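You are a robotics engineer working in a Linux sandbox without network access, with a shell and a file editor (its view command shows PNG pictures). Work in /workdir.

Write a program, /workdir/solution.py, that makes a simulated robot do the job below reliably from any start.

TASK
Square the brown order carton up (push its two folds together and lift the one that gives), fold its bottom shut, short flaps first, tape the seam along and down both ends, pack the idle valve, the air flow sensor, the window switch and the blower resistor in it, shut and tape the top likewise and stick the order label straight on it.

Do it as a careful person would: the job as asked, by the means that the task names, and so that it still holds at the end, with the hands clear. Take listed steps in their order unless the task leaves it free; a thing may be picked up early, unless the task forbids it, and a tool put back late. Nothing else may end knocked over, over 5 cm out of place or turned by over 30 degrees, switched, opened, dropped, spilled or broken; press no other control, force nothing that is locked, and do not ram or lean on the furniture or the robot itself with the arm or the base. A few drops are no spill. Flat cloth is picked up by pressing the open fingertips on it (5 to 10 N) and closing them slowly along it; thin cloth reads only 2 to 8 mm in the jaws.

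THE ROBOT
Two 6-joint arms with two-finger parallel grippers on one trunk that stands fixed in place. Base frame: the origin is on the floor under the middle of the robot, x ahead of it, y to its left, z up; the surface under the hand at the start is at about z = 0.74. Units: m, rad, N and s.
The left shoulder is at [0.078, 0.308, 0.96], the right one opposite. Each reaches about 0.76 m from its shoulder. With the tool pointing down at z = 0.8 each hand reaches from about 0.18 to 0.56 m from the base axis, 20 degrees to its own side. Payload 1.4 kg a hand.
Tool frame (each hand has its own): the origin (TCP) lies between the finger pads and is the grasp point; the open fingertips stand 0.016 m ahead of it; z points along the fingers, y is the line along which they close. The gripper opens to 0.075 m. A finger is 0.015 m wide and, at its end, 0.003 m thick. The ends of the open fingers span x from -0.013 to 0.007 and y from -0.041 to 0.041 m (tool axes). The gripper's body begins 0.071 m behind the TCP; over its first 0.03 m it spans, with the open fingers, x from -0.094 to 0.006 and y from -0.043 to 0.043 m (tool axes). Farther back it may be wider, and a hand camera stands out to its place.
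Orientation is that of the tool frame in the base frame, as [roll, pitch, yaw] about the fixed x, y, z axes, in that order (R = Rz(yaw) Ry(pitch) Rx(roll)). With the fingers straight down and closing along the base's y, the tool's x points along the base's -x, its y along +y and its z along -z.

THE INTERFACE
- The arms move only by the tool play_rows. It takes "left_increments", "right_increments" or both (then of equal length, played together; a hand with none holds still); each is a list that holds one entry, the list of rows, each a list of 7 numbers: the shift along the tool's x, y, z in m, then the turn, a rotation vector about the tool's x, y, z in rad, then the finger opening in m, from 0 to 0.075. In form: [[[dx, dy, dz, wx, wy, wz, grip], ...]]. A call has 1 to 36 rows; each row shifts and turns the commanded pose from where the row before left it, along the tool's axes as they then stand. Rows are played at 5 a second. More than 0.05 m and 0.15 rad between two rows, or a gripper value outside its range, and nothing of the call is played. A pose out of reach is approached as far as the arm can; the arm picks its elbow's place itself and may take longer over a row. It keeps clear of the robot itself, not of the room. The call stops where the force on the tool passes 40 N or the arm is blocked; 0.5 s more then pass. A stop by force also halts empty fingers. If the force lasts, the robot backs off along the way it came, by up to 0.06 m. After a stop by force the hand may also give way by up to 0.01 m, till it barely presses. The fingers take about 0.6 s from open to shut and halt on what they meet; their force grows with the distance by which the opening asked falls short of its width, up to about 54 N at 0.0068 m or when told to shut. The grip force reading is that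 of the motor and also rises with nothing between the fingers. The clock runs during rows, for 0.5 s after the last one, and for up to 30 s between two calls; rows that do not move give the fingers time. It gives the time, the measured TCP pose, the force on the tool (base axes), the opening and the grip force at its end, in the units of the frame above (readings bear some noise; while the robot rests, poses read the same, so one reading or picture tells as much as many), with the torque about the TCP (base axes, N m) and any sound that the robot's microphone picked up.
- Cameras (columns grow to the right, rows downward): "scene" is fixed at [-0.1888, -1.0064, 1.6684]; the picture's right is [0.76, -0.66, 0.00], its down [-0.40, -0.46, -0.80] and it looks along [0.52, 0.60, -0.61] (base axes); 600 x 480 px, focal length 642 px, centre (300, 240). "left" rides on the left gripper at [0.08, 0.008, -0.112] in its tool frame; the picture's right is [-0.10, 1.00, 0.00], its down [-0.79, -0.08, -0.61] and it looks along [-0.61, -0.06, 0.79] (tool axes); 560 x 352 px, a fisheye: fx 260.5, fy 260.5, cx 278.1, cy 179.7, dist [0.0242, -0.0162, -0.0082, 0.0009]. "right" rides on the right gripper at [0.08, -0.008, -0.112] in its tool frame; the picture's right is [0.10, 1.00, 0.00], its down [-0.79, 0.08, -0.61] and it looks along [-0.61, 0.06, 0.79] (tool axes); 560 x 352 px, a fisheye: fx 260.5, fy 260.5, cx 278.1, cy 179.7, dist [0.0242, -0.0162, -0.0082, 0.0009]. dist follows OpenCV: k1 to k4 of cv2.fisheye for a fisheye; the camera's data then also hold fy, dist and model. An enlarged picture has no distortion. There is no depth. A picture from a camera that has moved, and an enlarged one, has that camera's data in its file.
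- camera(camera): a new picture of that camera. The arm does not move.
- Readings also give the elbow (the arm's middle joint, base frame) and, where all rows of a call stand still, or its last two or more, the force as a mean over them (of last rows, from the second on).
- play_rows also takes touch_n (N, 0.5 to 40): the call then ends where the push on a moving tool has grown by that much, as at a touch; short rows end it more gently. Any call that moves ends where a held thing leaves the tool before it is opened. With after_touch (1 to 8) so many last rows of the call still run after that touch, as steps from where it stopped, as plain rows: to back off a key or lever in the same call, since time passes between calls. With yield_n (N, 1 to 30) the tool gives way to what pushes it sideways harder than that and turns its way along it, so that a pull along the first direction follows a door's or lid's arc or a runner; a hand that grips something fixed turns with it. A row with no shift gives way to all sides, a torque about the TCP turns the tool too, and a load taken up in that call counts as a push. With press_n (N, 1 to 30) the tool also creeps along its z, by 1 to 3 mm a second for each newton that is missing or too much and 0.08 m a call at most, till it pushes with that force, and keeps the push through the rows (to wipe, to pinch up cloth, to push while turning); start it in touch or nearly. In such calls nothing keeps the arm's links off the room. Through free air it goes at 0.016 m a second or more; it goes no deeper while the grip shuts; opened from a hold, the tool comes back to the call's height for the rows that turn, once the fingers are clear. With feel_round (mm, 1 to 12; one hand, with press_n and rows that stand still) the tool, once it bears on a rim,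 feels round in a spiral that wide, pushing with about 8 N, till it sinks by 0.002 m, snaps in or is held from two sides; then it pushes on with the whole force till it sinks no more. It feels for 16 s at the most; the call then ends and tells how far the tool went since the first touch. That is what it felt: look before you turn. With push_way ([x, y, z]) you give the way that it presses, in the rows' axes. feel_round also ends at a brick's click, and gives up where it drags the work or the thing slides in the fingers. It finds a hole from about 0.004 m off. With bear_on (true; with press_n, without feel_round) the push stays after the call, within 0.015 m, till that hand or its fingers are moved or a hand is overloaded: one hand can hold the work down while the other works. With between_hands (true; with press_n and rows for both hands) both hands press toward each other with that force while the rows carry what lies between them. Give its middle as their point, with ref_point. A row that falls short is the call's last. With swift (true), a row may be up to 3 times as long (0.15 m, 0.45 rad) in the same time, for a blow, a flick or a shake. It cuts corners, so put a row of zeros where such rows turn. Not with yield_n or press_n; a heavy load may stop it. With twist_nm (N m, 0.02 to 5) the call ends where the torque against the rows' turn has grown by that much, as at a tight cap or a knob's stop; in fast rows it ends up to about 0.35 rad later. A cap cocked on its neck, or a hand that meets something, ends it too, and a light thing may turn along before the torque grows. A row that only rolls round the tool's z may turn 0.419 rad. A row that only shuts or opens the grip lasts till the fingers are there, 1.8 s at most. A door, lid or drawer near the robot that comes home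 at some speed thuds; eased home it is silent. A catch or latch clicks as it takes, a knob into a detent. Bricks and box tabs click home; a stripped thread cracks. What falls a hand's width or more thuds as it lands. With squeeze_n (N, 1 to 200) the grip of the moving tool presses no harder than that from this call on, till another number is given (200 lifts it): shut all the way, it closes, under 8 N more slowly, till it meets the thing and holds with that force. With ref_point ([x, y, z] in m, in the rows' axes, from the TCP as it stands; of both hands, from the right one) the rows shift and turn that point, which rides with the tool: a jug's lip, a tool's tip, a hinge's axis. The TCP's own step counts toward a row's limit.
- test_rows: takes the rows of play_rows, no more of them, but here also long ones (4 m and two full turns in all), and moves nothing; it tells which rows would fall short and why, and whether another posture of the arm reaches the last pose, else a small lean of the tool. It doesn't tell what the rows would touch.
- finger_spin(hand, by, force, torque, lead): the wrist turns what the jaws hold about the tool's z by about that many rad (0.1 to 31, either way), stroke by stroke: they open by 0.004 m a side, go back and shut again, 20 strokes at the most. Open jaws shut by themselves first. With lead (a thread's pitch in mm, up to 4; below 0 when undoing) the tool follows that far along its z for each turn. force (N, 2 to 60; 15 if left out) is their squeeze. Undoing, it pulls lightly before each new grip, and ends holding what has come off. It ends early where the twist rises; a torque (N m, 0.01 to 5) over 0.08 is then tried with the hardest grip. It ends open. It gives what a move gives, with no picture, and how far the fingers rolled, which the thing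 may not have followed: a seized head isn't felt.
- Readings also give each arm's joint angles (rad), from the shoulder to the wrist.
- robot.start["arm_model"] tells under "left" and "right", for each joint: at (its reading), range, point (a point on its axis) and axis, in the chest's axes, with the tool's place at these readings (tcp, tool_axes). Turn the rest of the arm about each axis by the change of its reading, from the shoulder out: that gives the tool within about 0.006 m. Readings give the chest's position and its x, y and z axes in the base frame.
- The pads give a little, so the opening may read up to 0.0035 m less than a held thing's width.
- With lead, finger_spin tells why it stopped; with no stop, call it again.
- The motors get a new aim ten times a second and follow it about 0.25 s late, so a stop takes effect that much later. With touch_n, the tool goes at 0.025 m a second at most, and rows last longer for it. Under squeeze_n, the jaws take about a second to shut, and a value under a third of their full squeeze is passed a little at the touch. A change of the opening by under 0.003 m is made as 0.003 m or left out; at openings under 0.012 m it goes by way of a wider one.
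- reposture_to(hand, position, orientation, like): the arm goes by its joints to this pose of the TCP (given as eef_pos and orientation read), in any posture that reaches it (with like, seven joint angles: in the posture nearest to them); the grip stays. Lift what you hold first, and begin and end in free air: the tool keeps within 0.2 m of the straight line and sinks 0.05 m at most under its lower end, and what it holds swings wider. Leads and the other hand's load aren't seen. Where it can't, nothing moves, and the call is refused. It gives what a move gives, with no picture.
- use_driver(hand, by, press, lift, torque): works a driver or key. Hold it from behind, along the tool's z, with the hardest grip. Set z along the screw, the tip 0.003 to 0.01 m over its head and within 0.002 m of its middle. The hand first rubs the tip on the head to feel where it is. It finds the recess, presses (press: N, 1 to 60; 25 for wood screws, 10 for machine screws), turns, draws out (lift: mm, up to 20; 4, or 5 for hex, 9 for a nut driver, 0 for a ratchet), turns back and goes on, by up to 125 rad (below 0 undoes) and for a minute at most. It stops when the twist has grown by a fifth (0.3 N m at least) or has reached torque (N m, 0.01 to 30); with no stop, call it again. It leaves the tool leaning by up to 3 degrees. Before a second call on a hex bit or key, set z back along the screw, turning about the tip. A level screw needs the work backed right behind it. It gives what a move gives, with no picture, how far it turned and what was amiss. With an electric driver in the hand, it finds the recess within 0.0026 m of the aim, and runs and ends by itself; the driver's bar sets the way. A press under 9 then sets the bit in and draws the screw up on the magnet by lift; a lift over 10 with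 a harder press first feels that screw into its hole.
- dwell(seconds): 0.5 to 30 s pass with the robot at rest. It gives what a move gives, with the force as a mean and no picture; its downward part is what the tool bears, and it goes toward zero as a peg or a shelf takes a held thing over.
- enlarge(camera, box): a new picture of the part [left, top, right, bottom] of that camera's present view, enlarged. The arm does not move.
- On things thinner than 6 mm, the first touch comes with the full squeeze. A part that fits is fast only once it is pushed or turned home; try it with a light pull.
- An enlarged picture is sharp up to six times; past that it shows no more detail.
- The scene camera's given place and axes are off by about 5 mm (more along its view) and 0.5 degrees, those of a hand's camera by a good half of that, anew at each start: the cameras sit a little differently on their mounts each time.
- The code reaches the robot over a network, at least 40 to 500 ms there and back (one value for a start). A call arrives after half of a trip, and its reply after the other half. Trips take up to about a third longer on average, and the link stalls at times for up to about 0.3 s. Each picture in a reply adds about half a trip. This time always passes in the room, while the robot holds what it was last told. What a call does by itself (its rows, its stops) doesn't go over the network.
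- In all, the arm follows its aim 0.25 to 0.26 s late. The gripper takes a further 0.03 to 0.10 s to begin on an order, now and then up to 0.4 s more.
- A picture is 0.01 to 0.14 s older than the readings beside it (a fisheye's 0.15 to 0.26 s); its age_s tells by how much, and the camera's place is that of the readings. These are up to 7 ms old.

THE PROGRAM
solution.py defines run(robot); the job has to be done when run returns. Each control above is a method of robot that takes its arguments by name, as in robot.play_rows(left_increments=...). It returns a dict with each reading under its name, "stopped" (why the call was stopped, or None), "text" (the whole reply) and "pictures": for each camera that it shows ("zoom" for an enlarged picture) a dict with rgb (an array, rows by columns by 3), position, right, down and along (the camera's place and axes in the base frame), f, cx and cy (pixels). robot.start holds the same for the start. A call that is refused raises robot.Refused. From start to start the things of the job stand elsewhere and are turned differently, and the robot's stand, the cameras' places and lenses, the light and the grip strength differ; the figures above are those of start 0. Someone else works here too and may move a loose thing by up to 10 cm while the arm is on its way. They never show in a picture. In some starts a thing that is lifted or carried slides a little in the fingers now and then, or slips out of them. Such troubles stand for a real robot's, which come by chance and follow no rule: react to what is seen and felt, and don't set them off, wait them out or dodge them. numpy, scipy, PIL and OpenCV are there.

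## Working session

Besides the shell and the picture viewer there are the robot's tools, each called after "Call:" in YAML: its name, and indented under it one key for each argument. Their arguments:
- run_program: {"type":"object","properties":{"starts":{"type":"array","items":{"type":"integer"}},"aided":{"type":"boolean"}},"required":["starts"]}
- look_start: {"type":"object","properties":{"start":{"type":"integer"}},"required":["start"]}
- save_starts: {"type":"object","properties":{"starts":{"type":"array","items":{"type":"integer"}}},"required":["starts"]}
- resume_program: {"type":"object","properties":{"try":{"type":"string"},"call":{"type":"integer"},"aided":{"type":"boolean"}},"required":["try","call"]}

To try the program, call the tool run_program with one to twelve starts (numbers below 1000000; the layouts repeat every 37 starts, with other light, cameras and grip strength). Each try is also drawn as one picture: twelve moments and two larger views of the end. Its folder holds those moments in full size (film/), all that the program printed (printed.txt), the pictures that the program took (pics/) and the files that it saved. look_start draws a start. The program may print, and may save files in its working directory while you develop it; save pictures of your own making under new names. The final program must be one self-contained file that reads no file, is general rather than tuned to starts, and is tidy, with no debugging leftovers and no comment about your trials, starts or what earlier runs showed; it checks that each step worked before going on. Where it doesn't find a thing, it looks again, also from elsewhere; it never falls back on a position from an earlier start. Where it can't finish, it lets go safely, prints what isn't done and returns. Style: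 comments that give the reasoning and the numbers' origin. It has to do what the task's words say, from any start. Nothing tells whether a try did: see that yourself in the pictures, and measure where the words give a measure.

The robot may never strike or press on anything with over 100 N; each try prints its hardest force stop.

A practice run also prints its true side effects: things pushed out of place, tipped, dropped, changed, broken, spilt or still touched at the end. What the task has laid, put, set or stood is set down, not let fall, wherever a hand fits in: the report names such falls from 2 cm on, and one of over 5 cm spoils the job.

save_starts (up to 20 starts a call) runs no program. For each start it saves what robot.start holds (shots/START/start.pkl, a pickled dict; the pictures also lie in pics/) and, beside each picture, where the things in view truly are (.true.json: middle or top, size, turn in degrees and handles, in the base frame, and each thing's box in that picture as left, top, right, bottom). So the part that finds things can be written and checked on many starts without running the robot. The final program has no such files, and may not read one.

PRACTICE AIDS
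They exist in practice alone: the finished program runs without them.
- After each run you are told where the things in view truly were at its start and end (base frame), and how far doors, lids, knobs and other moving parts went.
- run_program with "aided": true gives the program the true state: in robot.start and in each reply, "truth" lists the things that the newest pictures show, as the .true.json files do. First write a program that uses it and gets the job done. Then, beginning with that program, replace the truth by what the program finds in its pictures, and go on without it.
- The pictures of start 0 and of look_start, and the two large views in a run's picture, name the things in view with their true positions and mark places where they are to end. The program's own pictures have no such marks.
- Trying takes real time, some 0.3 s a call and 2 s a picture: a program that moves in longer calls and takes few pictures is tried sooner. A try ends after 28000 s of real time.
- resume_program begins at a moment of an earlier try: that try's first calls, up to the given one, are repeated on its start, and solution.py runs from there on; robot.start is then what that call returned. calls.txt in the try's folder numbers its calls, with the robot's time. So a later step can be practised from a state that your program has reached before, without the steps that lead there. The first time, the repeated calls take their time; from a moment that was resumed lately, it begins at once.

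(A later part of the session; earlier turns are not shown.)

```bash
cd /workdir && cat dev/m_view.py dev/m_eyes.py dev/m_find.py
```

```text
# ------------------------------------------------------------------ pictures
# Things are told apart by their warmth, the logarithm of red over blue, which shade hardly
# changes. Counted from the blue table's, it is 0.35 for grey, 0.73 for card and over 1.1 for the gun.

class View:
    """One picture. Its frame has x to the right, y down and z along the view."""

    ANGLES = np.linspace(0, 1.3, 400)

    def __init__(self, name, picture):
        self.name, self.rgb = name, np.ascontiguousarray(picture["rgb"])
        self.frame = pose(picture["position"], frame_zx(picture["along"], picture["right"]))
        self.focal = np.array([picture["f"], picture["fy"]])
        self.centre = np.array([picture["cx"], picture["cy"]])
        self.radii = self.ANGLES * np.polyval([*picture["dist"][::-1], 1], self.ANGLES ** 2)
        self.all_rays = np.float32(self.rays(np.indices(self.rgb.shape[:2])[::-1].transpose(1, 2, 0)))
        self.hidden = self.all_rays[..., 2] < 0.5         # the fisheye's picture ends 60 degrees off its axis
        self.read_colours()

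    def read_colours(self):
        logs = np.log(cv2.GaussianBlur(np.float32(self.rgb), (0, 0), 0.6) + 10)
        warmth, light = logs[..., 0] - logs[..., 2], logs.mean(-1)
        blue = (warmth < -0.27) & ~self.hidden
        # The cameras balance their colours as they go; where no table is in sight its usual values serve.
        table = (np.median(warmth[blue]), np.median(light[blue])) if blue.sum() > 3000 else (-0.4, 4.85)
        self.warmth, self.light = warmth - table[0], light - table[1]
        self.off_table = np.zeros_like(blue)
        self.green = logs[..., 1] - (logs[..., 0] + logs[..., 2]) / 2

    def evidence(self, stuff):
        """For each pixel, from 1 if it surely shows that stuff to -1 if surely not."""
        if stuff == "card":
            sure = np.minimum((self.warmth - 0.53) / 0.1, np.maximum(1.2 - self.warmth, 0) / 0.1)
        elif stuff == "gun":
            sure = (self.warmth - 0.93) / 0.15
        elif stuff == "paper":
            sure = np.minimum((self.light - 0.2) / 0.1, (0.2 - np.abs(self.warmth - 0.36)) / 0.06)
            sure = cv2.morphologyEx(sure, cv2.MORPH_CLOSE, np.ones((7, 7)))       # over the print
        else:                                             # anything but the table
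            sure = np.maximum.reduce([(self.warmth - 0.17) / 0.08, (self.green - 0.12) / 0.05, (-self.light - 0.75) / 0.2])
        if stuff in ("card", "gun"):
            # Blur takes about a pixel off these outlines.
            sure = cv2.dilate(sure, cv2.getStructuringElement(cv2.MORPH_CROSS, (3, 3)))
        return np.float32(np.clip(sure, -1, np.where(self.off_table, 0.25, 1))) * ~self.hidden

    def mark_table(self, outline, height):
        """The floor is as brown as the card, so what is not seen against the table proves little."""
        corners = (np.c_[outline, np.full(len(outline), height)] - self.frame[:3, 3]) @ self.frame[:3, :3]
        self.off_table = (self.all_rays @ np.float32(cross(corners, np.roll(corners, -1, 0)).T) > 0).any(-1)

    def project(self, points):
        local = (np.asarray(points) - self.frame[:3, 3]) @ self.frame[:3, :3]
        radius = np.interp(np.arctan2(length(local[..., :2]), local[..., 2]), self.ANGLES, self.radii)
        return unit(local[..., :2]) * radius[..., None] * self.focal + self.centre

    def rays(self, pixels):
        """In the camera's own axes."""
        flat = (np.asarray(pixels) - self.centre) / self.focal
        angle = np.interp(length(flat), self.radii, self.ANGLES)[..., None]
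        return np.concatenate([unit(flat) * np.sin(angle), np.cos(angle)], -1)

    def sample(self, image, points, beyond=0):
        """An image of this picture's size, read where a sheet of points appears."""
        return cv2.remap(np.float32(image), np.float32(self.project(points)), None, cv2.INTER_LINEAR, borderValue=beyond)

    def hide(self, centres, radii):
        """Mark what these balls cover; those that hold the camera itself cover nothing."""
        local = (centres - self.frame[:3, 3]) @ self.frame[:3, :3]
        ahead = length(local) > radii + 0.05
        cones = np.arcsin((radii[ahead] + 0.004) / length(local[ahead]))
        self.hidden |= (self.all_rays @ np.float32(unit(local[ahead]).T) > np.float32(np.cos(cones))).any(-1)

    def hide_boxes(self, boxes, margin=0.006):
        for box in boxes:
            into = inv(box.frame) @ self.frame
            rays = self.all_rays @ into[:3, :3].T + 1e-9
            middle, half = -into[:3, 3] / rays, (box.half + margin) / np.abs(rays)
            self.hidden |= np.maximum((middle - half).max(-1), 0) < (middle + half).min(-1)


class Patch:
    """A view's evidence round a point, as a camera without distortion would show it."""

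    def __init__(self, view, stuff, point, radius):
        way = point - view.frame[:3, 3]
        self.frame = pose(view.frame[:3, 3], frame_zx(way, view.frame[:3, 0]))
        self.half = int(np.clip(radius / 0.0012, 70, 180))
        self.focal = self.half / np.tan(np.arcsin(min(radius / length(way), 0.82)))
        rows, columns = (np.indices((2 * self.half, 2 * self.half)) - self.half) / self.focal
        rays = np.dstack([columns, rows, np.ones_like(rows)])
        # Each pixel counts as much as it covers of the real picture.
        self.evidence = view.sample(view.evidence(stuff), at(self.frame, rays))
        self.evidence *= (view.focal[0] / self.focal) ** 2 / length(rays) ** 3

    def under(self, solids):
        """The evidence within the outline of some convex solids, each given by its corners."""
        mask = np.zeros(self.evidence.shape, np.uint8)
        for corners in solids:
            local = (corners - self.frame[:3, 3]) @ self.frame[:3, :3]
            pixels = local[:, :2] / np.maximum(local[:, 2:], 0.01) * self.focal + self.half
            cv2.fillConvexPoly(mask, cv2.convexHull(np.int32(16 * pixels)), 1, shift=4)
        return self.evidence[mask.view(bool)]


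def fit(patches, model, guess, spread, rounds=20):
    """The numbers for which a model's outline holds the most evidence, found by ever narrower trials.
    Also gives the mean evidence within that outline: near 1 if the thing is really there."""
    random, count = np.random.default_rng(0), 12 + 4 * len(guess)
    middle, shape = np.zeros(len(guess)), np.eye(len(guess))

    def evidence(steps):
        solids = model(*(guess + steps * spread))
        return np.concatenate([patch.under(solids) for patch in patches])

    for _ in range(rounds):
        trials = random.multivariate_normal(middle, shape, count)
        best = trials[np.argsort([10 * steps @ steps - evidence(steps).sum() for steps in trials])[:count // 4]]
        shape = 0.55 * shape + 0.45 * (best - middle).T @ (best - middle) / len(best)
        middle = best.mean(0)
    return guess + middle * spread, evidence(middle).sum() / (np.abs(evidence(middle)).sum() + 30)


def patches_of(views, stuff, point, radius, most=5):
    """Of the views that show the most of that stuff there."""
    patches = [Patch(view, stuff, np.asarray(point), radius) for view in views]
    return sorted(patches, key=lambda patch: -patch.under([point + radius * Box.SIGNS / 3]).clip(0).sum())[:most]


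def corners_of(boxes):
    return [box.corners() for box in boxes]

# ------------------------------------------------------------------ looking round
# The readings are off by a degree or two in every joint, anew at each start. Both hands
# first take pictures from these postures (degrees; left, right). They stay 0.12 m over the table
# and short of the sheet's stand, see all of the table twice, and tell the joints' errors apart.

TOUR = np.radians([[[-35, 5, 80, 60, -40, -105], [-55, -5, 95, 75, 30, -10]],
                   [[-65, 30, 60, 65, 20, -35], [-55, -5, 140, 10, 45, 10]],
                   [[-30, -5, 90, 70, 0, -5], [-20, -40, 120, 60, 20, 40]],
                   [[-75, 0, 145, 35, 75, 60], [-30, -45, 130, 30, -5, -20]],
                   [[-25, -10, 75, 70, -10, -80], [25, -5, 110, 75, -30, -25]],
                   [[10, -25, 105, 50, -40, -5], [55, 0, 70, 75, -10, -10]],
                   [[30, -15, 140, 30, -35, -50], [50, 20, 55, 75, -25, 60]]])


def matched_rays(views):
    """For each two views, the rays to the features that both show."""
    sift, found, pairs = cv2.SIFT_create(1500, contrastThreshold=0.02), [], {}
    for view in views:
        points, looks = sift.detectAndCompute(cv2.cvtColor(view.rgb, cv2.COLOR_RGB2GRAY), np.uint8(~view.hidden))
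        if len(points) < 2:
            raise Failed("a hand's camera shows nothing")
        found.append((view.rays([point.pt for point in points]), np.sqrt(looks / looks.sum(1, keepdims=True))))
    for i, j in zip(*np.triu_indices(len(views), 1)):
        alike = found[i][1] @ found[j][1].T
        best, (second, first) = alike.argmax(1), np.partition(alike, -2, 1)[:, -2:].T
        sure = (1 - first < 0.6 * (1 - second)) & (alike.argmax(0)[best] == np.arange(len(best)))
        if sure.sum() >= 15:
            pairs[i, j] = found[i][0][sure], found[j][0][best[sure]]
    return pairs


def calibrate(views):
    """The joint offsets and camera mounts with which matched rays meet; the views' frames are put right too.
    Gives six offsets and the mount's shift and turn for each arm."""
    pairs, count = matched_rays(views), len(views)
    # The spread of each unknown, as the robot's description has it; each single posture may be off by 0.06 degrees.
    spread = np.r_[np.tile([0.02, 0.008, 0.008, 0.06, 0.04, 0.06] + [0.002, 0.002, 0.006] + [0.005] * 3, 2), [0.001] * 6 * count]
    mounts = [inv(forward(view.name, view.joints)) @ view.frame for view in views]
    errors = np.zeros(len(spread))
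    for tolerance in (0.05, 0.02, 0.008, 0.004, 0.002, 0.002, 0.002):
        effects = np.zeros((count, 6, len(errors)))       # of each unknown on each camera's place and turn
        for k, view in enumerate(views):
            arm, own = 12 * SIDES.index(view.name) + np.arange(12), 24 + 6 * k + np.arange(6)
            tool, points, axes = skeleton(view.name, view.joints + errors[arm[:6]] + errors[own])
            view.frame = tool @ mounts[k] @ pose(errors[arm[6:9]], turn_by(errors[arm[9:]]))
            effects[k][:, arm[:6]] = effects[k][:, own] = np.c_[cross(axes, view.frame[:3, 3] - points), axes].T
            effects[k][:3, arm[6:9]] = effects[k][3:, arm[9:]] = view.frame[:3, :3]
        curvature, slope = np.diag(spread ** -2), errors / spread ** 2
        for (i, j), (a, b) in pairs.items():
            a, b = a @ views[i].frame[:3, :3].T, b @ views[j].frame[:3, :3].T
            base = views[i].frame[:3, 3] - views[j].frame[:3, 3]
            scale = np.hypot(length(cross(a, base)), length(cross(b, base)))
            miss = cross(a, b) @ base / scale
            shift = cross(a, b) - np.outer(cross(a, b) @ unit(base), unit(base))
            rows = np.c_[shift, cross(a, cross(b, base)), -shift, cross(b, cross(base, a))] / scale[:, None]
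            weighed = rows.T / (1 + (miss / tolerance) ** 2) ** 2 / 0.002 ** 2
            effect = np.vstack(effects[[i, j]])
            curvature += effect.T @ (weighed @ rows) @ effect
            slope += effect.T @ (weighed @ miss)
        errors -= np.linalg.solve(curvature, slope)
    return errors[:24].reshape(2, 12)


class Seeing(Planner):

    def look(self, side):
        arm = self.arm[side]
        view = View(side, self.call("camera", camera=side)["pictures"][side])
        view.joints, view.frame = arm.joints, arm.tool @ inv(arm.reading) @ view.frame @ arm.mount
        for body in self.arm.values():
            centres, radii = body_balls(body.side, body.joints, body.gap, body.load)
            view.hide(centres, radii)
        return view

    def survey(self):
        """Pictures of the whole table, which also calibrate the arms."""
        views = []
        for arm in self.arm.values():
            arm.grip = 0
        for postures in TOUR:
            rows = 3 + int(max(np.abs((q - self.arm[side].q) * SWEEP).max() for side, q in zip(SIDES, postures)) / 0.03)
            if self.play({side: [*np.linspace(self.arm[side].q, q, rows), q, q] for side, q in zip(SIDES, postures)}):
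                raise Failed("the arms are blocked")
            views += [self.look(side) for side in SIDES]
        for arm, errors in zip(self.arm.values(), calibrate(views)):
            arm.offset, arm.mount = errors[:6], pose(errors[6:9], turn_by(errors[9:]))
            arm.q = arm.q + arm.offset
        self.eye = {view.name: (inv(self.arm[view.name].tool) @ view.frame, view, ~view.hidden) for view in views[-2:]}
        return views

    def share_seen(self, side, tools, points):
        """How many of these points the hand's camera shows beside the fingers, for each tool pose."""
        mount, view, clear = self.eye[side]
        cameras = tools @ mount
        local = (points - cameras[:, None, :3, 3]) @ cameras[:, :3, :3]
        return view.sample(clear, at(view.frame, local)).mean(1)

    def look_at(self, side, points, distance, again=0):
        """Move the hand no more than it takes to see the points from above, and look. Each time again it goes elsewhere."""
        arm, middle = self.arm[side], points.mean(0)
        random = np.random.default_rng(again)
        q = np.clip(arm.q + random.normal(0, 0.7, (6000, 6)) * random.uniform(size=(6000, 1)), LOW + 0.1, HIGH - 0.1)
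        tools = forward(side, q)
        way = middle - (tools @ self.eye[side][0])[:, :3, 3]
        travel = np.abs((q - arm.q) * SWEEP).max(1)
        costs = (2 * np.abs(travel - 0.2 * (again > 0)) - 3 * self.share_seen(side, tools, points) + 1.5 * unit(way)[:, 2]
                 + 2 * np.log(length(way) / distance) ** 2 + 10 * (q[:, 2] < 0.6))
        good = np.argsort(costs)[:500]
        cramped = self.gaps(side, q[good], self.boxes())[1].min(1) < 0.035
        self.go(side, tools[good[cramped.argmin()]])
        return self.look(side)

# ------------------------------------------------------------------ finding the things

CELL = 0.004
GROUND = np.stack(np.meshgrid(np.arange(0.1, 1.1, CELL), np.arange(-1, 0.7, CELL), 0, indexing="ij"), -1)[:, :, 0]


def fused(views, stuff, height):
    """What the views say, from -1 to 1, about each cell of a level sheet. Near and steep views count most."""
    points, total, weight = GROUND + height * Z, 0, 1e-3
    for view in views:
        way = points - view.frame[:3, 3]
        evidence = view.sample(view.evidence(stuff), points) * (way[..., 2] / length(way) ** 2) ** 2
        total, weight = total + evidence, weight + np.abs(evidence)
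    return total / weight


def blobs(mask, thinnest):
    """The cells of each connected patch, the largest first."""
    size = int(thinnest / CELL) | 1
    mask = cv2.morphologyEx(np.uint8(mask), cv2.MORPH_OPEN, cv2.getStructuringElement(cv2.MORPH_ELLIPSE, (size, size)))
    count, labels = cv2.connectedComponents(mask, connectivity=4)
    return sorted((GROUND[labels == k][:, :2] for k in range(1, count)), key=len, reverse=True)


def rectangle(cells):
    """Middle, heading of the longer side, and both sides of the tightest rectangle."""
    middle, sides, angle = cv2.minAreaRect(np.float32(cells))
    return np.array([*middle, angle + 90 * (sides[0] < sides[1])]), np.sort(sides)[::-1]


def likest(found, sides, name):
    """The patch that is most like a rectangle with these sides."""
    misfits = [length(rectangle(cells)[1] / sides - 1) for cells in found]
    if min(misfits, default=1) > 0.45:
        raise Failed("the %s is not in sight" % name)
    return found[np.argmin(misfits)]


def within(outline, points):
    """How far points lie inside a convex outline that runs anticlockwise."""
    inward = unit(np.roll(outline, -1, 0) - outline) @ [[0, 1], [-1, 0]]
    return (points[..., :2] @ inward.T - dot(outline, inward)).min(-1)


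class Finding(Seeing):

    outline = None                            # of the table

    def look(self, side):
        view = super().look(side)
        if self.outline is not None:
            view.mark_table(self.outline, self.table)
        return view

    def find_all(self):
        views = self.survey()
        self.find_table(views)
        self.find_flat(views, level=0.008)
        self.find_sheet(views)
        self.find_gun(views)
        self.find_label(views)
        self.solids["parts"] = self.find_parts(views)

    def expect(self, carton):
        self.carton, self.solids["carton"] = carton, carton.boxes()

    def view_carton(self, again):
        """Pictures from each hand that has the carton in sight; a free hand goes to look if none has it whole."""
        points = np.vstack(corners_of(self.solids["carton"]))
        shares = {side: self.share_seen(side, arm.aim[None], points)[0] for side, arm in self.arm.items()}
        views = []
        if again or max(shares.values()) < 0.8:
            side = RIGHT if again % 2 and not len(self.arm[RIGHT].load) else LEFT
            views.append(self.look_at(side, points, 0.38, again))
            del shares[side]
        return views + [self.look(side) for side in shares if shares[side] > 0.4]

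    def find_carton(self, shear=2.0):
        """Put right where the carton stands and how far it is out of square."""
        for again in range(3):
            views = self.view_carton(again)
            for view in views:
                view.hide_boxes([box for box in self.boxes("carton", "sheet", "trunk")
                                 if box.distance(view.frame[:3, 3]) < length(self.carton.middle - view.frame[:3, 3]) + 0.05])
            self.patches, carton = patches_of(views, "card", self.carton.middle, 0.25), self.carton
            for spread in ((0.012, 0.012, 4, shear), (0.05, 0.05, 15, shear), (0.006, 0.006, 3, shear)):
                change, match = fit(self.patches, lambda *move: corners_of(carton.moved(*move).boxes()), np.zeros(4), spread)
                carton = carton.moved(*change)
                if match > 0.95 and length(change[:2]) < 0.025:
                    break
            seen(self, views, carton, match)
            if match > 0.88:
                return self.expect(carton)
        raise Failed("the carton does not stand as it should")

    def find_table(self, views):
        blue = [cells for cells in blobs(fused(views, "thing", self.table) < -0.6, 0.03) if len(cells) * CELL ** 2 > 0.02]
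        if not blue:
            raise Failed("the table is not in sight")
        self.outline = cv2.approxPolyDP(cv2.convexHull(np.float32(np.vstack(blue))), 0.008, True)[:, 0]
        self.on_table = within(self.outline, GROUND) > 0.004
        for view in views:
            view.mark_table(self.outline, self.table)

    def find_flat(self, views, level=0.0):
        """The flat carton, and from it the table's height where the views allow that."""
        cells = likest(blobs((fused(views, "card", self.table + 0.01) > 0.3) & self.on_table, 0.1), (0.41, 0.27), "flat carton")
        guess = np.r_[rectangle(cells)[0], self.table]
        # The dark slots between the flaps lie 0.035 from the middle, away from the fold that gives.
        slots = grid(np.arange(-0.045, -0.025, 0.001), (-0.11, -0.09, -0.07, 0.07, 0.09, 0.11), [0.012]).reshape(-1, 6, 3)
        contrast = np.array([[np.ptp(view.sample(np.where(view.hidden, np.nan, view.light), at(standing(*guess), slots * (way, 1, 1)), np.nan), 0)
                              for view in views] for way in (1, -1)])
        guess[2] += 180 * (np.nanmedian(contrast[1]) > np.nanmedian(contrast[0]))
        found, _ = fit(patches_of(views, "card", guess[[0, 1, 3]], 0.27, 8),
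                       lambda *place: corners_of(flat_boxes(standing(*place) @ pose(-SHORT / 2 * X))), guess, (0.006, 0.006, 1.5, level))
        self.table, self.flat = found[3], standing(*found) @ pose(-SHORT / 2 * X)
        self.solids["carton"] = flat_boxes(self.flat)

    def find_sheet(self, views):
        white = blobs((fused(views, "paper", self.table + 0.01) > 0.5) & self.on_table, 0.02)
        if not white:
            raise Failed("the instruction sheet is not in sight")
        # Its foot is the longest edge that faces the robot.
        hull = cv2.approxPolyDP(cv2.convexHull(np.float32(white[0])), 0.015, True)[:, 0]
        edges = np.roll(hull, -1, 0) - hull
        k = edges[:, 1].argmin()
        foot = standing(*(hull[k] + edges[k] / 2), heading(edges[k]) + 90, self.table)
        found, _ = fit(patches_of(views, "paper", at(foot, (0.07, 0, 0.13)), 0.3),
                       lambda *place: corners_of(sheet_boxes(foot @ standing(*place, 0))[:1]), np.zeros(3), (0.01, 0.02, 2))
        self.solids["sheet"] = sheet_boxes(foot @ standing(*found, 0))

    def find_gun(self, views):
        height = self.table + GUN_HALF
        clear = self.solids["sheet"][0].distance(GROUND + height * Z) > 0.03
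        cells = likest(blobs(cv2.dilate(np.uint8((fused(views, "gun", height) > 0.3) & self.on_table & clear), np.ones((3, 3))), 0.012),
                       (0.28, 0.13), "tape gun")
        # The roll is its thickest part and the handle's end lies farthest from that.
        roll = cells[(cdist(cells[::3], cells[::3]) < ROLL_RADIUS).sum(1).argmax() * 3]
        yaw = heading(roll - cells[length(cells - roll).argmax()]) - 8
        guess = np.r_[roll - (rot(Z, yaw) @ ROLL)[:2], yaw]
        found, _ = fit(patches_of(views, "gun", (*guess[:2], height), 0.19),
                       lambda *place: [at(standing(*place, height), solid) for solid in GUN_SHAPE], guess, (0.012, 0.012, 6))
        self.gun = standing(*found, height)
        self.solids["gun"] = gun_boxes(self.gun)

    def find_label(self, views):
        height = self.table + FEEDER_HEIGHT
        guess = rectangle(likest(blobs((fused(views, "paper", height) > 0) & self.on_table, 0.04), LABEL[:2], "label"))[0]
        found, _ = fit(patches_of(views, "paper", (*guess[:2], height), 0.1),
                       lambda *place: [Box(standing(*place, height), -LABEL / 2, LABEL / 2).corners()], guess, (0.004, 0.004, 3))
        # The feeder hands the label out towards the worker.
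        self.label = standing(*found[:2], wrap(found[2], 180), height)
        self.solids["feeder"] = feeder_boxes(self.label)

    def find_parts(self, views):
        """Boxes round whatever else lies on the table and has a part's size."""
        height, parts = self.table + PART[2] / 2, []
        known = self.boxes("trunk", "parts")
        for view in views:
            view.hide_boxes(known + [Box(self.label, -LABEL / 2, LABEL / 2)])
        clear = np.min([box.distance(GROUND + height * Z) for box in known], 0) > 0.008
        for cells in blobs((fused(views, "thing", height) > 0.4) & self.on_table & clear, 0.012):
            area = len(cells) * CELL ** 2
            if not 0.0011 < area < 0.009 or rectangle(cells)[1][1] < 0.025 or min(length(cells[0] - FOOT[side][:2]) for side in SIDES) > 0.76:
                continue
            # Two parts that nearly touch make one patch.
            count = 1 + int(rectangle(cells)[1][0] > 0.105)
            shares = cv2.kmeans(np.float32(cells), count, None, (cv2.TERM_CRITERIA_MAX_ITER, 20, 0), 3, cv2.KMEANS_PP_CENTERS)[1][:, 0]
            parts += [self.fit_part(views, cells[shares == k]) for k in range(count)]
        return parts

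    def fit_part(self, views, cells):
        def part(x, y, yaw, *size):
            return Box(standing(x, y, yaw, self.table), np.multiply(size, (-0.5, -0.5, 0)), np.multiply(size, (0.5, 0.5, 1)))

        guess = np.r_[cells.mean(0), heading(np.linalg.eigh(np.cov(cells.T))[1][:, 1]), PART]
        found, _ = fit(patches_of(views, "thing", (*guess[:2], self.table + PART[2] / 2), 0.075),
                       lambda *numbers: [part(*numbers).corners()], guess, (0.004, 0.004, 12, 0.002, 0.005, 0.002))
        return part(*found)
```

```bash
cd /workdir && cat dev/m_fold.py dev/m_carry.py dev/m_tape.py dev/x_fold.py tmp/run_tape.py; cat runs/059_start1/printed.txt | cut -c1-220 | tail -20
```

```text
# ------------------------------------------------------------------ folding the flaps
# A crease resists with 0.25 to 0.5 N m, far more than the light carton's friction on
# the table can answer. So no flap is pushed from the side: it is pressed from above.

BITE = 0.025                                  # how far the fingers reach over a flap's edge


def astride(holds, carton, edge, angle, lean, reach, finger=0.0):
    """Tool poses with the jaws across a flap. holds: place along the crease, tilt along it and which way round.
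    The point that lies finger metres outward of the jaws' middle comes onto the flap, reach from the crease."""
    spot, tilt, turned = holds.T
    tilt = np.radians(tilt)[:, None]
    R = carton.flap(edge, lean)[:3, :3] @ frame_zy(np.sin(tilt) * Y - np.cos(tilt) * Z, turned[:, None] * X)
    point = at(carton.flap(edge, angle), spot[:, None] * Y + reach * Z)
    return held_at(point + finger * carton.flap(edge, lean)[:3, 0], R)


class Folding(Erecting):

    def plan_stroke(self, side, edge, angles, across):
        """The fingers' underside stays within 25 degrees of level, so that friction holds both on the flap's edge
        and on the table. The hand comes from outside the carton, or from across it."""
        carton = self.carton
        inward, along, _, middle = carton.crease(edge)[:3].T
        backward = inward if across else -inward                  # from the fingertips to the wrist
        R = attitudes(side, middle, range(15, 86, 5), range(-70, 71, 10), range(-100, 101, 10))
        R = R[-R[:, :, 2] @ backward > 0.8 * np.abs(R[:, :, 2] @ along)]
        ridges = RIDGE_WAY @ np.swapaxes(R, 1, 2)
        slopes = np.degrees(np.arctan2(ridges[..., 2], ridges @ backward))
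        slope, lowest = slopes.min(1), (np.arange(len(R)), slopes.argmin(1))
        tips, ridges = (RIDGE_START @ np.swapaxes(R, 1, 2))[lowest], ridges[lowest]
        bearing = tips + BITE * ridges / length(cross(ridges, along))[:, None]
        steps, liking = [], []
        for angle in angles:
            point, under = at(carton.flap(edge, angle), FLAP * Z), bearing
            if not across:
                off = slope - np.interp(angle, (0, 30, 70, 90, 120), (0, 8, 10, 14, 40))
            elif angle < 80:
                off = slope - 8
            else:
                point, under = at(carton.flap(edge, angle), (FLAP - BITE) * Z), tips
                off = np.minimum(slope - 20, 0)
            fit = np.abs(off) < 9
            if not fit.any():
                return None, np.inf
            spots = np.repeat(np.linspace(-1, 1, 3) * (0.02 if edge in ENDS else 0.035), fit.sum())
            steps.append(pose(point + spots[:, None] * along - np.tile(under[fit], (3, 1)), np.tile(R[fit], (3, 1, 1))))
            liking.append(10 * np.abs(spots) + np.tile(off[fit] / 12, 3) ** 2)
        boxes = self.boxes("carton") + carton.boxes(**{edge: 180})
        way, worst = self.choose(side, steps, [boxes] * len(steps), liking, opening=0, alone=True)
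        return way, worst + 0.3 * across

    def stroke_flap(self, edge):
        """Lay the shut fingers flat on a flap's edge and stroke it over."""
        angles = (0, 15, 30, 50, 70, 88) + (106, 120) * (edge in ENDS)
        plans = [(*self.plan_stroke(side, edge, angles, across), side) for side in SIDES for across in (False, True)]
        way, _, side = min(plans, key=lambda plan: plan[1])
        note(self, side, way, [plan[1] for plan in plans])
        self.make_room(side)
        self.go(side, pose(0.03 * Z) @ way[0], 0)
        # The weight that tips a short flap over, measured; a long crease takes more by its length.
        strength, inward = 1 if edge in ENDS else LONG / SHORT, self.carton.crease(edge)[:3, 0]
        for angle, T in zip(angles, way):
            push = np.interp(angle, (0, 15, 50), (0.5, 1.2, 0)) * inward - np.interp(angle, (0, 15, 30, 70, 110), (3.5, 6.5, 7.5, 5, 3)) * Z
            self.line({side: T}, pace=0.008, push={side: strength * push})
            trace(self, side, angle)
        self.line({side: way[-2:2:-1] + [pose(0.035 * Z) @ way[3]]}, pace=0.015, push={side: 0 * Z})

    def plan_squeeze(self, side, edge, stations):
        carton = self.carton
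        holds = grid(np.linspace(-0.05, 0.05, 11), range(-40, 41, 5), (1, -1))
        boxes, leans = self.boxes("carton") + carton.boxes(**{edge: 180}), np.arange(-40, 41, 5)
        poses = np.array([[astride(holds, carton, edge, angle, lean, reach, -opening / 2) for lean in leans]
                          for angle, reach, opening in stations])
        costs = np.array([self.strain(side, T, boxes, opening=station[2], alone=True)[1] + leans[:, None] ** 2 / 900
                          for T, station in zip(poses, stations)])
        total = costs.min(1).sum(0) + 10 * np.abs(holds[:, 0]) + (holds[:, 1] / 30) ** 2
        best = total.argmin()
        return [T[cost[:, best].argmin(), best] for T, cost in zip(poses, costs)], total.min()

    def squeeze_crease(self, edge, until, seconds):
        """A short flap springs back by 50 to 75 degrees and would jam the long ones.
        Press it down with one finger and shut the jaws on it and its wall, so that it stays level."""
        gap = 0.009 + 0.035 * np.tan(np.radians(180 - until))
        first = min(self.carton.folded[edge], 80)
        stations = [(32, 0.088, OPEN), (first, 0.05, OPEN), (90, 0.05, OPEN), (120, 0.056, OPEN), (until + 6, 0.033, gap)]
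        plans = [(*self.plan_squeeze(side, edge, stations), side) for side in SIDES]
        way, _, side = min(plans, key=lambda plan: plan[1])
        note(self, side, way, [plan[1] for plan in plans])
        self.make_room(side)
        self.go(side, way[0], OPEN)
        self.line({side: way[1:4]}, pace=0.008, push={side: -3.5 * Z})
        self.line({side: way[4]}, pace=0.002, grip={side: (OPEN, gap)}, squeeze_n=12)
        self.wait(seconds)
        trace(self, side, until)
        self.line({side: way[3]}, pace=0.004, grip={side: (gap, OPEN)})
        self.line({side: way[2::-1]}, pace=0.012, push={side: 0 * Z})

# ------------------------------------------------------------------ moving the carton

class Carrying(Folding):

    def carry_towards(self, goal):
        """Pinch a standing long flap in the middle, where the lift does not shear the carton, and carry
        it as far towards the goal as one grip allows. Gives the share of the way that is done."""
        carton, shares, up = self.carton, np.linspace(0, 1, 9), pose(0.045 * Z)
        moves = [between(carton.frame, goal, share) @ inv(carton.frame) for share in shares]
        holds, plans = grid([0], range(-60, 61, 10), (1, -1)), []
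        for side in SIDES:
            for edge in SIDES:
                grips = astride(holds, carton, edge, 0, 0, FLAP - 0.03)
                costs = np.array([np.maximum(*(self.strain(side, lift @ move @ grips, self.boxes("carton"), opening=0.05, alone=True)[1]
                                               for lift in (up, pose()))) for move in moves])
                costs[0] = np.maximum(costs[0], self.strain(side, grips, carton.boxes(**{edge: 180}), opening=0.05, alone=True)[1])
                worst = np.maximum.accumulate(costs)
                for k, grip in enumerate(grips):
                    count = max(1, (worst[:, k] < 1).sum())
                    plans.append((worst[count - 1, k] + abs(holds[k, 1]) / 200 - 2 * count, side, grip, count))
        _, side, grip, count = min(plans, key=lambda plan: plan[0])
        if count < 2:
            raise Failed("no hand can carry the carton")
        arm = self.arm[side]
        note(self, side, [grip, moves[count - 1] @ grip], [count])
        self.make_room(side)
        self.go(side, up @ grip, 0.05)
        self.line({side: grip})
        self.set_grip(side, 0, 6, squeeze_n=25)
        arm.weight = CARTON_WEIGHT
        self.line({side: [pose(0.025 * Z) @ move @ grip for move in moves[:count]] + [moves[count - 1] @ grip]}, pace=0.015)
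        arm.weight = 0
        self.set_grip(side, 0.04)
        self.line({side: up @ arm.aim})
        carton.frame = moves[count - 1] @ carton.frame
        return shares[count - 1]

# ------------------------------------------------------------------ taping

ROLLING = 7.0                                 # N; the tape takes from about 4 N on


def gun_grip(slant, rolled):
    """The tool in the gun's frame: on the handle, slant degrees to it, and if rolled with the camera towards the nose."""
    return pose((-0.052, HANDLE_Y, -0.003), frame_zy(rot(Y, slant) @ X, -Y if rolled else Y))


def gun_at(along, height, lean):
    """The gun in the carton's frame, its roller over the seam, its handle leaning towards the near end."""
    R = frame_zx(-Y, rot(Y, -lean) @ -Z)
    return held_at((along, 0, height), R, ROLLER)


class Taping(Carrying):

    def take_gun(self, grip):
        arm, T = self.arm[RIGHT], self.gun @ grip
        self.go(RIGHT, T @ pose(-0.06 * Z), 0.06)
        self.line({RIGHT: T}, pace=0.012)
        self.settle(RIGHT)
        self.set_grip(RIGHT, 0, 6, squeeze_n=200)
        self.gun_hold, into_tool = grip, inv(grip)
        arm.weight, arm.weight_at, arm.push_at = GUN_WEIGHT, at(into_tool, GUN_BALANCE), at(into_tool, ROLLER)
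        arm.load = np.c_[at(into_tool, GUN_BALLS[:, :3]), GUN_BALLS[:, 3]]
        self.solids.pop("gun", None)
        self.line({RIGHT: pose(0.03 * Z) @ T}, pace=0.012)

    def lay_gun(self, place):
        arm, T = self.arm[RIGHT], place @ self.gun_hold
        self.go(RIGHT, pose(0.025 * Z) @ T)
        self.settle(RIGHT)
        self.line({RIGHT: T}, pace=0.006)
        arm.weight, arm.push_at, arm.load = 0, TIP, arm.load[:0]
        self.stay([RIGHT])
        self.set_grip(RIGHT, 0.06)
        self.line({RIGHT: T @ pose(-0.06 * Z)})
        self.gun, self.solids["gun"] = place, gun_boxes(place)

    def holding_pose(self, options, opening, gun_poses, lift):
        """The easiest of these poses for the left hand that leaves room for the gun."""
        carton, gunner = self.carton, self.arm[RIGHT]
        boxes = self.boxes("carton") + carton.boxes(left=90, right=90)
        q, cost = self.strain(LEFT, options, boxes, touching=4, opening=opening, alone=True)
        cost += self.strain(LEFT, pose(lift * Z) @ options, boxes, touching=4, opening=opening, alone=True)[1]
        into_tool = inv(self.gun_hold)
        balls, sizes = body_balls(RIGHT, inverse(RIGHT, np.array(gun_poses))[0], 0.022, np.c_[at(into_tool, GUN_BALLS[:, :3]), GUN_BALLS[:, 3]])
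        good = np.argsort(cost)[:300]
        centres, radii = body_balls(LEFT, q[good], opening)
        free = (cdist(centres.reshape(-1, 3), balls.reshape(-1, 3)) - np.tile(sizes, len(balls))).min(1).reshape(len(good), -1) - radii
        cost = cost[good] + (np.maximum(0.04 - free.min(1), 0) / 0.025) ** 3 + (1 + options[good, 2, 2])
        print('hold', cost.min(), free.min(1)[cost.argmin()], file=sys.stderr if DRY else sys.stdout)
        return options[good[cost.argmin()]]

    def hold_flaps(self, gun_poses):
        """The long flaps spring back to 45 degrees. The gun's roller keeps the right one down, while the open left
        hand presses the left one shut with one finger and takes the right one over with the other."""
        carton = self.carton
        along, skew, lean, turned = grid((-0.08, -0.06, -0.04), range(-30, 31, 10), range(-30, 61, 5), (1, -1)).T
        way = arm_plane(np.radians(skew))
        lean = np.radians(lean)[:, None]
        R = frame_zy(np.sin(lean) * way[0] - np.cos(lean) * Z, turned[:, None] * way[1])
        press = carton.frame @ pose(-0.05 * Y) @ gun_at(0.06, CARD / 2 + ROLLER_RADIUS, 15) @ self.gun_hold
        T = self.holding_pose(carton.frame @ held_at(along[:, None] * X + (0, 0.012, CARD / 2), R), OPEN, gun_poses + [press], 0.06)
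        self.go(RIGHT, pose(0.08 * Z) @ press)
        self.line({RIGHT: press}, pace=0.008, push={RIGHT: -6 * Z})
        self.go(LEFT, pose(0.06 * Z) @ T, OPEN)
        self.settle(LEFT)
        self.line({LEFT: T}, pace=0.008, push={LEFT: -10 * Z})
        self.stay([LEFT], 4, push={LEFT: -17 * Z})
        self.line({RIGHT: pose(0.03 * Z) @ press}, pace=0.008, push={RIGHT: 0 * Z})

    def hold_beside(self, gun_poses):
        """The shut left hand on the left flap, near its wall."""
        spots = at(self.carton.frame, grid((-0.06, -0.02, 0.02), (0.055, 0.065), [CARD / 2]))
        options = np.concatenate([held_at(spot, attitudes(LEFT, spot, range(10, 61, 5), rolls=range(-90, 91, 30))) for spot in spots])
        T = self.holding_pose(options, 0, gun_poses, 0.025)
        self.line({LEFT: pose(0.03 * Z) @ self.arm[LEFT].aim}, pace=0.006, push={LEFT: 0 * Z})
        self.go(LEFT, pose(0.025 * Z) @ T, 0)
        self.line({LEFT: T}, pace=0.006)
        self.stay([LEFT], 5, push={LEFT: -16 * Z})
import sys
DRY='dry' in sys.argv[0]
def say(*a,**k): print(*a,file=sys.stderr if DRY else sys.stdout,**k)
def show(side,way,w,tag=''):
    say(tag,[tuple(int(v) for v in np.degrees([np.pi-q[1:4].sum(),q[4],q[5]]).round()) for q in inverse(side,np.array(way))[0]])
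def why(g,side,way,boxes,opening=None):
    out=[]
    for k,T in enumerate(way):
        q,room=inverse(side,T); c,r=body_balls(side,q,g.arm[side].grip if opening is None else opening,g.arm[side].load)
        bx=boxes[k] if isinstance(boxes[0],list) else boxes
        D=np.array([b.distance(c)-r for b in bx]+[g.gaps(side,q,[],opening)[1]])[:,2:]; i,j=np.unravel_index(D.argmin(),D.shape)
        out.append('room %.2f box%d ball%d %.0f'%(room,i,j+2,1000*D.min()))
    say(' | '.join(out))
def note(g,side,way,costs): show(side,way,0,sys._getframe(1).f_code.co_name+' '+side+str(np.round(costs,2)))
TRACE=True
def trace(g,side,tag,short=0):
    if TRACE:
        a=g.arm[side]; print('  ',side[0],tag,'err',((at(a.tool,a.push_at)-at(a.aim,a.push_at))*1000).round(),a.force.round(),end=''); None if short else angles(g) if TRACE>1 else print()
def truth_line():
    short = lambda k: ''.join(w[0] for w in k.split())
    return ' '.join('%s=%.0f' % (short(k), t['now']) for k, t in sorted(TRUTH.items(), key=lambda x: x[0].split()[::-1]) if 'now' in t and abs(t['now'])>2.5 and k not in ('back wall','right wall'))
def seen(g,views,c,match):
    B=box_of(TRUTH)
    print('  seen [%d] t=%.0f match %.3f'%(NCALL[0],g.readings['clock'],match),c.middle.round(3),'yaw %.1f shear %.1f'%(heading(c.frame[:3,0]),c.shear),'moved',((c.middle-g.carton.middle)*1000).round()[:2],'| true',truth_line(),*([] if B is None else [((c.middle-B[:3,3])*1000).round(),wrap(heading(c.frame[:3,0])-heading(B[:3,0]),180).round(1)])); TRUTH.clear()
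    cv2.imwrite('seen%04d.jpg'%NCALL[0],np.hstack([overlay(v,c.boxes(),1) for v in views]))
def run(robot):
    g=Taping(robot); e=load(g,'046_start12','long'); R=g.arm['right']; L=g.arm['left']
    g.gun=pose([.554,-.42,.77],rot(Z,20)); g.solids['gun']=gun_boxes(g.gun)
    g.take_gun(gun_grip(75,False)); g.lay_gun(pose([.42,-.5,.77],rot(Z,50)))
    angles(g,'right'); t=TRUTH.get('red tape gun')
    if not DRY: g.gun=pose(t['centre'],rot(Z,t['yaw']))
    g.take_gun(gun_grip(75,True)); rep(g,RIGHT); H=g.gun_hold; save(g,'took')
    P=lambda x,z,a: g.carton.frame@gun_at(x,z,a)@H
    ST=[(.16,-.045,0),(.135,-.045,0),(.135,0,5),(.11,.0145,15),(.04,.0145,20),(-.03,.0145,25),(-.115,.0145,40),(-.135,0,52),(-.135,-.05,52)]
    way=[P(*s) for s in ST]; show(RIGHT,way,0); why(g,RIGHT,way,TRUNK)
    g.hold_flaps(way[:5]); refind(g,left=90,right=90); rep(g,LEFT)
    g.go(RIGHT,P(*ST[0])); g.settle(RIGHT); save(g,'gun'); ev=g.carton.frame[:3,0]
    def look(x,z):
        rep(g,RIGHT); angles(g); zoomat(g,at(g.carton.frame,(x,0,z)),170)
    g.line({RIGHT:P(*ST[1])},pace=.005); g.stay([RIGHT],5,push={RIGHT:-6*ev}); look(.12,-.02)
    g.line({RIGHT:P(.135,-.012,5)},pace=.004); look(.12,-.02)
    g.line({RIGHT:[P(.14,0,8)]},pace=.003,push={RIGHT:0*Z});g.line({RIGHT:[P(.138,.025,12),P(.112,.028,15),P(.112,.0145,15)]},pace=.008);g.stay([RIGHT],4,push={RIGHT:-7*Z}); look(.12,-.02)
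    g.line({RIGHT:P(*ST[4])},pace=.006); look(.08,0); save(g,'half')
    g.hold_beside([P(*s) for s in ST[4:]]); refind(g); ev=g.carton.frame[:3,0]
    g.line({RIGHT:[P(*s) for s in ST[5:7]]},pace=.008); look(-.08,0); save(g,'corner')
    g.line({RIGHT:P(-.12,.025,42)},pace=.003,push={RIGHT:0*Z}); g.line({RIGHT:[P(-.145,.022,52),P(-.148,-.014,52),P(-.135,-.014,52)]},pace=.008); g.stay([RIGHT],5,push={RIGHT:6*ev}); look(-.12,0)
    for z in (-.03,-.045,-.06): g.line({RIGHT:P(-.135,z,52)},pace=.004); look(-.12,-.02)
    save(g,'down')
    for a in (42,32,20):
        g.line({RIGHT:P(-.135-(42-a)*.0006,-.055,a)},pace=.01,push={RIGHT:4*ev}); look(-.12,-.02)
   l 7 err [-8. -1.  2.] [-5. 18. 12.]   r 7 err [-7. 15.  0.] [  1. -20.  -1.]   t=71.2  [0.414, -0.205, 0.829] -93.0
   l 16 err [-7. -0.  2.] [-2. 13.  9.]   r 16 err [-9. 13. -1.] [  1. -16.   0.]   t=73.3  [0.413, -0.204, 0.829] -93.0
   l 40 err [-7.  2.  1.] [-5. 10.  8.]   r 40 err [-7. 12.  1.] [ 3. -9.  1.]   t=75.6  [0.413, -0.205, 0.829] -93.0
   l 60 err [-7.  2.  1.] [-2.  9.  8.]   r 60 err [-6. 17. -0.] [ 4. -6.  1.]   t=77.5  [0.413, -0.206, 0.83] -93.0
   l 80 err [-7.  2.  1.] [-4.  8.  7.]   r 80 err [-12.  20.  -4.] [ 3. -5.  3.]   t=79.4  [0.41, -0.206, 0.83] -95.0
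   r 85 err [-13.  -5. -10.] [-0. -3.  9.]   t=87.2  [0.41, -0.205, 0.829] -95.0
   r 136 err [-6. -9. -5.] [-2. -3.  6.]   t=117.2 btf=-3 [0.411, -0.205, 0.829] -95.0
  box [ 0.455 -0.204  0.829] yaw -95.4 z [ 1.   -0.09 -0.  ]
  seen [56] t=121 match 0.987 [ 0.458 -0.198  0.823] yaw -93.0 shear 4.4 moved [2. 7.] | true lw=94 [ 3.  6. -6.] 2.4
SAVED open after call 56 t=121
turn_over left[0.] [(13, -47, -81)]
   l up err [ -4. -13.  13.] [-9.  3. -1.]   t=141.1  None None
   r up err [-3. 21. 14.] [-1. -1. -2.]   t=141.1  None None
  box [ 0.461 -0.198  0.823] yaw -93.4 z [ 1.   -0.06  0.  ]
  seen [72] t=150 match 0.488 [ 0.476 -0.168  0.871] yaw -126.0 shear 14.7 moved [28. 29.] | true lw=68 [15. 30. 48.] -32.6
  box [ 0.461 -0.198  0.823] yaw -93.4 z [ 1.   -0.06  0.  ]
  seen [75] t=155 match 0.544 [ 0.444 -0.216  0.871] yaw -111.1 shear 24.2 moved [ -5. -19.] | true lw=68 [-18. -18.  48.] -17.8
  box [ 0.461 -0.201  0.823] yaw -92.6 z [ 1.   -0.05  0.01]
  seen [78] t=159 match 0.519 [ 0.436 -0.205  0.871] yaw -85.8 shear -5.3 moved [-12.  -8.] | true lw=68 [-25.  -4.  49.] 6.7
FAILED the carton does not stand as it should
```

```bash
cd /workdir && ls runs/059_start1/film runs/059_start1 | head -60; sed -n 55,80p runs/059_start1/calls.txt | cut -c1-200; cat dev/dbg.py; tail -8 runs/059_start30/printed.txt | cut -c1-200
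```

```text
runs/059_start1:
calls.txt
film
film.png
found.pkl
open.pkl
pics
printed.txt
seen0056.jpg
seen0072.jpg
seen0075.jpg
seen0078.jpg
solution.py

runs/059_start1/film:
00_0s.png
01_23s.png
02_39s.png
03_65s.png
04_68s.png
05_73s.png
06_78s.png
07_87s.png
08_117s.png
09_141s.png
10_141s.png
11_159s.png
55 120.9 s camera
56 121.0 s camera
57 125.8 s play_rows
58 130.4 s play_rows
59 131.6 s play_rows
60 132.6 s play_rows
61 133.5 s play_rows
62 135.1 s play_rows
63 136.5 s play_rows
64 141.1 s play_rows
65 141.1 s camera
66 141.2 s camera
67 143.2 s play_rows
68 144.8 s play_rows
69 145.9 s play_rows
70 150.0 s play_rows
71 150.0 s camera
72 150.2 s camera
73 155.4 s play_rows
74 155.4 s camera
75 155.6 s camera
76 158.7 s play_rows
77 158.7 s camera
78 158.8 s camera
import pickle, time
np.set_printoptions(precision=4, suppress=True, linewidth=200)
TRUTH = {}
_call0 = Arms.call
NCALL = [0]
def _take(r):
    for t in r.get('truth', []): TRUTH[t['name'].replace('brown order carton ', '')] = t
def _call(self, control, **a):
    r = _call0(self, control, **a); NCALL[0] += 1
    _take(r)
    if control in ('play_rows', 'dwell'):
        for l in r['text'].split('\n'):
            if l.strip() and not l.startswith(('clock', 'left_', 'right_', 'chest', 'left joints', 'right joints', 'truth', 'stops so far')): print('   >> [%d]' % NCALL[0], l[:200])
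    return r
Arms.call = _call
_init0 = Arms.__init__
def _init(self, robot):
    _take(robot.start)
    if 'left_eef_pos' not in robot.start: robot.start.update(robot.dwell(seconds=.5)); NCALL[0] += 1
    _init0(self, robot)
Arms.__init__ = _init
def rep(g, h, tag=''):
    a = g.arm[h]; m = a.tool; c = a.aim
    print(tag, h, 'err', ((at(m, a.push_at) - at(c, a.push_at)) @ (g.carton.frame[:3,:3] if hasattr(g,'carton') else np.eye(3)) * 1000).round(), 'F', a.force, 'gap', a.gap)
def cam(g, c): return g.call('camera', camera=c)['pictures'][c]
def fproj(p, P):
    d = np.asarray(P) - p['position']; x, y, z = d @ p['right'], d @ p['down'], d @ p['along']
    if p.get('model') != 'fisheye': return np.stack([x / z * p['f'] + p['cx'], y / z * p['f'] + p['cy']], -1)
    r = np.hypot(x, y) + 1e-12; t = np.arctan2(r, z); k = p['dist']
    t = t * (1 + k[0] * t**2 + k[1] * t**4 + k[2] * t**6 + k[3] * t**8)
    return np.stack([x / r * t * p['f'] + p['cx'], y / r * t * p['fy'] + p['cy']], -1)
_SC = []
def zoomat(g, P, w=150):
    if not _SC: _SC.append(cam(g, 'scene'))
    c = np.clip(fproj(_SC[0], P), [w / 2, w * .4], [600 - w / 2, 480 - w * .4])
    return g.call('enlarge', camera='scene', box=[int(b) for b in (c[0] - w / 2, c[1] - w * .4, c[0] + w / 2, c[1] + w * .4)])['pictures']['zoom']
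def hzoom(g, h, P, w=200):
    c = np.clip(fproj(cam(g, h), P), [w / 2, w * .4], [560 - w / 2, 352 - w * .4])
    return g.call('enlarge', camera=h, box=[int(b) for b in (c[0] - w / 2, c[1] - w * .4, c[0] + w / 2, c[1] + w * .4)])['pictures']['zoom']
def angles(g, c='scene'):
    TRUTH.clear(); cam(g, c)
    short = lambda k: ''.join(w[0] for w in k.split())
    t = TRUTH.get('inside', {})
    print('   t=%.1f' % g.readings['clock'], ' '.join('%s=%.0f' % (short(k), t['now']) for k, t in sorted(TRUTH.items(), key=lambda x: x[0].split()[::-1]) if 'now' in t and abs(t['now'])>2.5 and 'wall' not in k), t.get('top'), t.get('yaw'))
class _P(pickle.Pickler):
    def persistent_id(self, o):
        if isinstance(o, type) and o.__module__ == Arms.__module__: return o.__name__
class _U(pickle.Unpickler):
    def persistent_load(self, n): return globals()[n]
def save(g, name='state', **extra):
    _P(open(name + '.pkl', 'wb')).dump(({k: v for k, v in g.__dict__.items() if k not in ('robot', 'patches')}, extra, NCALL[0])); print('SAVED', name, 'after call', NCALL[0], 't=%.0f' % g.readings['clock'])
def load(g, run, name='state'):
    d, extra, n = _U(open('/workdir/runs/%s/%s.pkl' % (run, name), 'rb')).load()
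    if hasattr(g, 'readings') and not globals().get('DRY'): d.pop('readings')
    g.__dict__.update(d); NCALL[0] += n
    for a in g.arm.values(): a.readings = g.readings
    return extra
def box_true(g,guess=None):
    """box frame from the truth of whatever is in view: origin mid walls, x along, z bottom->top"""
    TRUTH.clear()
    for c in ('scene','left','right'): cam(g,c)
    short = lambda k: ''.join(w[0] for w in k.split())
    print('   t=%.1f' % g.readings['clock'], ' '.join('%s=%.0f' % (short(k), t['now']) for k, t in sorted(TRUTH.items(), key=lambda x: x[0].split()[::-1]) if 'now' in t and abs(t['now'])>2.5 and k not in ('back wall','right wall')),end='')
    return box_of(TRUTH)
def box_of(TRUTH):
    M={'left wall':None}
    A=[];B=[]
    for w,(x,y,h) in {'front':(0,.085,.0505),'back':(0,-.085,.0505),'left':(-.12,0,.0465),'right':(.12,0,.0465)}.items():
        if w+' wall' in TRUTH: A.append([x,y,0]);B.append(TRUTH[w+' wall']['centre'])
        for e,s in (('bottom',-1),('top',1)):
            k='%s %s flap'%(w,e)
            if k in TRUTH: A.append([x,y,s*h]);B.append(TRUTH[k]['pivot'])
    A=np.array(A,float);B=np.array(B)
    if len(A)<3: return None
    R=Rotation.align_vectors(B-B.mean(0),A-A.mean(0))[0].as_matrix();T=pose(B.mean(0)-R@A.mean(0),R)
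    print('  box',T[:3,3].round(3),'yaw %.1f'%heading(T[:3,0]),'z',T[:3,2].round(2))
    return T
def dumpviews(views,name):
    pickle.dump([{k:v for k,v in w.__dict__.items() if k in ('name','rgb','frame','focal','centre','radii','hidden','joints')} for w in views],open(name+'.pkl','wb'))
def loadviews(f):
    out=[]
    for d in pickle.load(open(f,'rb')):
        v=object.__new__(View); v.__dict__.update(d); v.all_rays=np.float32(v.rays(np.indices(v.rgb.shape[:2])[::-1].transpose(1,2,0))); v.read_colours(); out.append(v)
    return out
def overlay(v,solids,k=2,col=(0,255,0),o=None):
    if o is None: o=cv2.resize(v.rgb[...,::-1],None,fx=k,fy=k,interpolation=cv2.INTER_CUBIC)
    for c in solids:
        c=c.corners() if hasattr(c,'half') else c
        E=[(i,i|j) for i in range(8) for j in (1,2,4) if not i&j] if len(c)==8 else [(i,(i+2)%len(c)) for i in range(len(c))]
        for i,j in E: cv2.polylines(o,[np.int32(((v.project(np.linspace(c[i],c[j],12))+.5)*k-.5)*16)],False,col,1,cv2.LINE_AA,4)
    return o
def crop(o,v,P,w,k=2):
    c=v.project(P)*k; return cv2.getRectSubPix(o,(w,w),(float(c[0]),float(c[1])))
  seen [56] t=122 match 0.979 [ 0.444 -0.017  0.827] yaw -77.7 shear 1.7 moved [-0. 11.] | true lw=94 [ 10.   0. -11.] -1.6
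SAVED open after call 56 t=122
turn_over left[0.] [(-13, -52, -63)]
   l up err [-0. -3.  2.] [-2.  4. -3.]   t=142.6  [0.438, -0.024, 0.967] -78.0
   r up err [ 0. -2. -2.] [-3. -6. -3.]   t=142.6  [0.443, -0.023, 0.963] -78.0
  box [ 0.433 -0.02   0.886] yaw -77.2 z [-0. -0. -1.]
  seen [72] t=153 match 0.979 [ 0.438 -0.02   0.875] yaw -78.0 shear 2.9 moved [ 4. -1.] | true lw=93 [  5.  -0. -10.] -0.8
SAVED up after call 72 t=153
```

```bash
cd /workdir && python3 -c "
import cv2,numpy as np
a=cv2.imread('runs/059_start1/film/09_141s.png');print(a.shape)
import glob
f=sorted(glob.glob('runs/059_start1/pics/*scene.png'))[-1];print(f)
b=cv2.imread(f)
cv2.imwrite('tmp/a.png',np.hstack([cv2.resize(a,(600,480)),b]))"
```

```text
(400, 640, 3)
runs/059_start1/pics/079_scene.png
```

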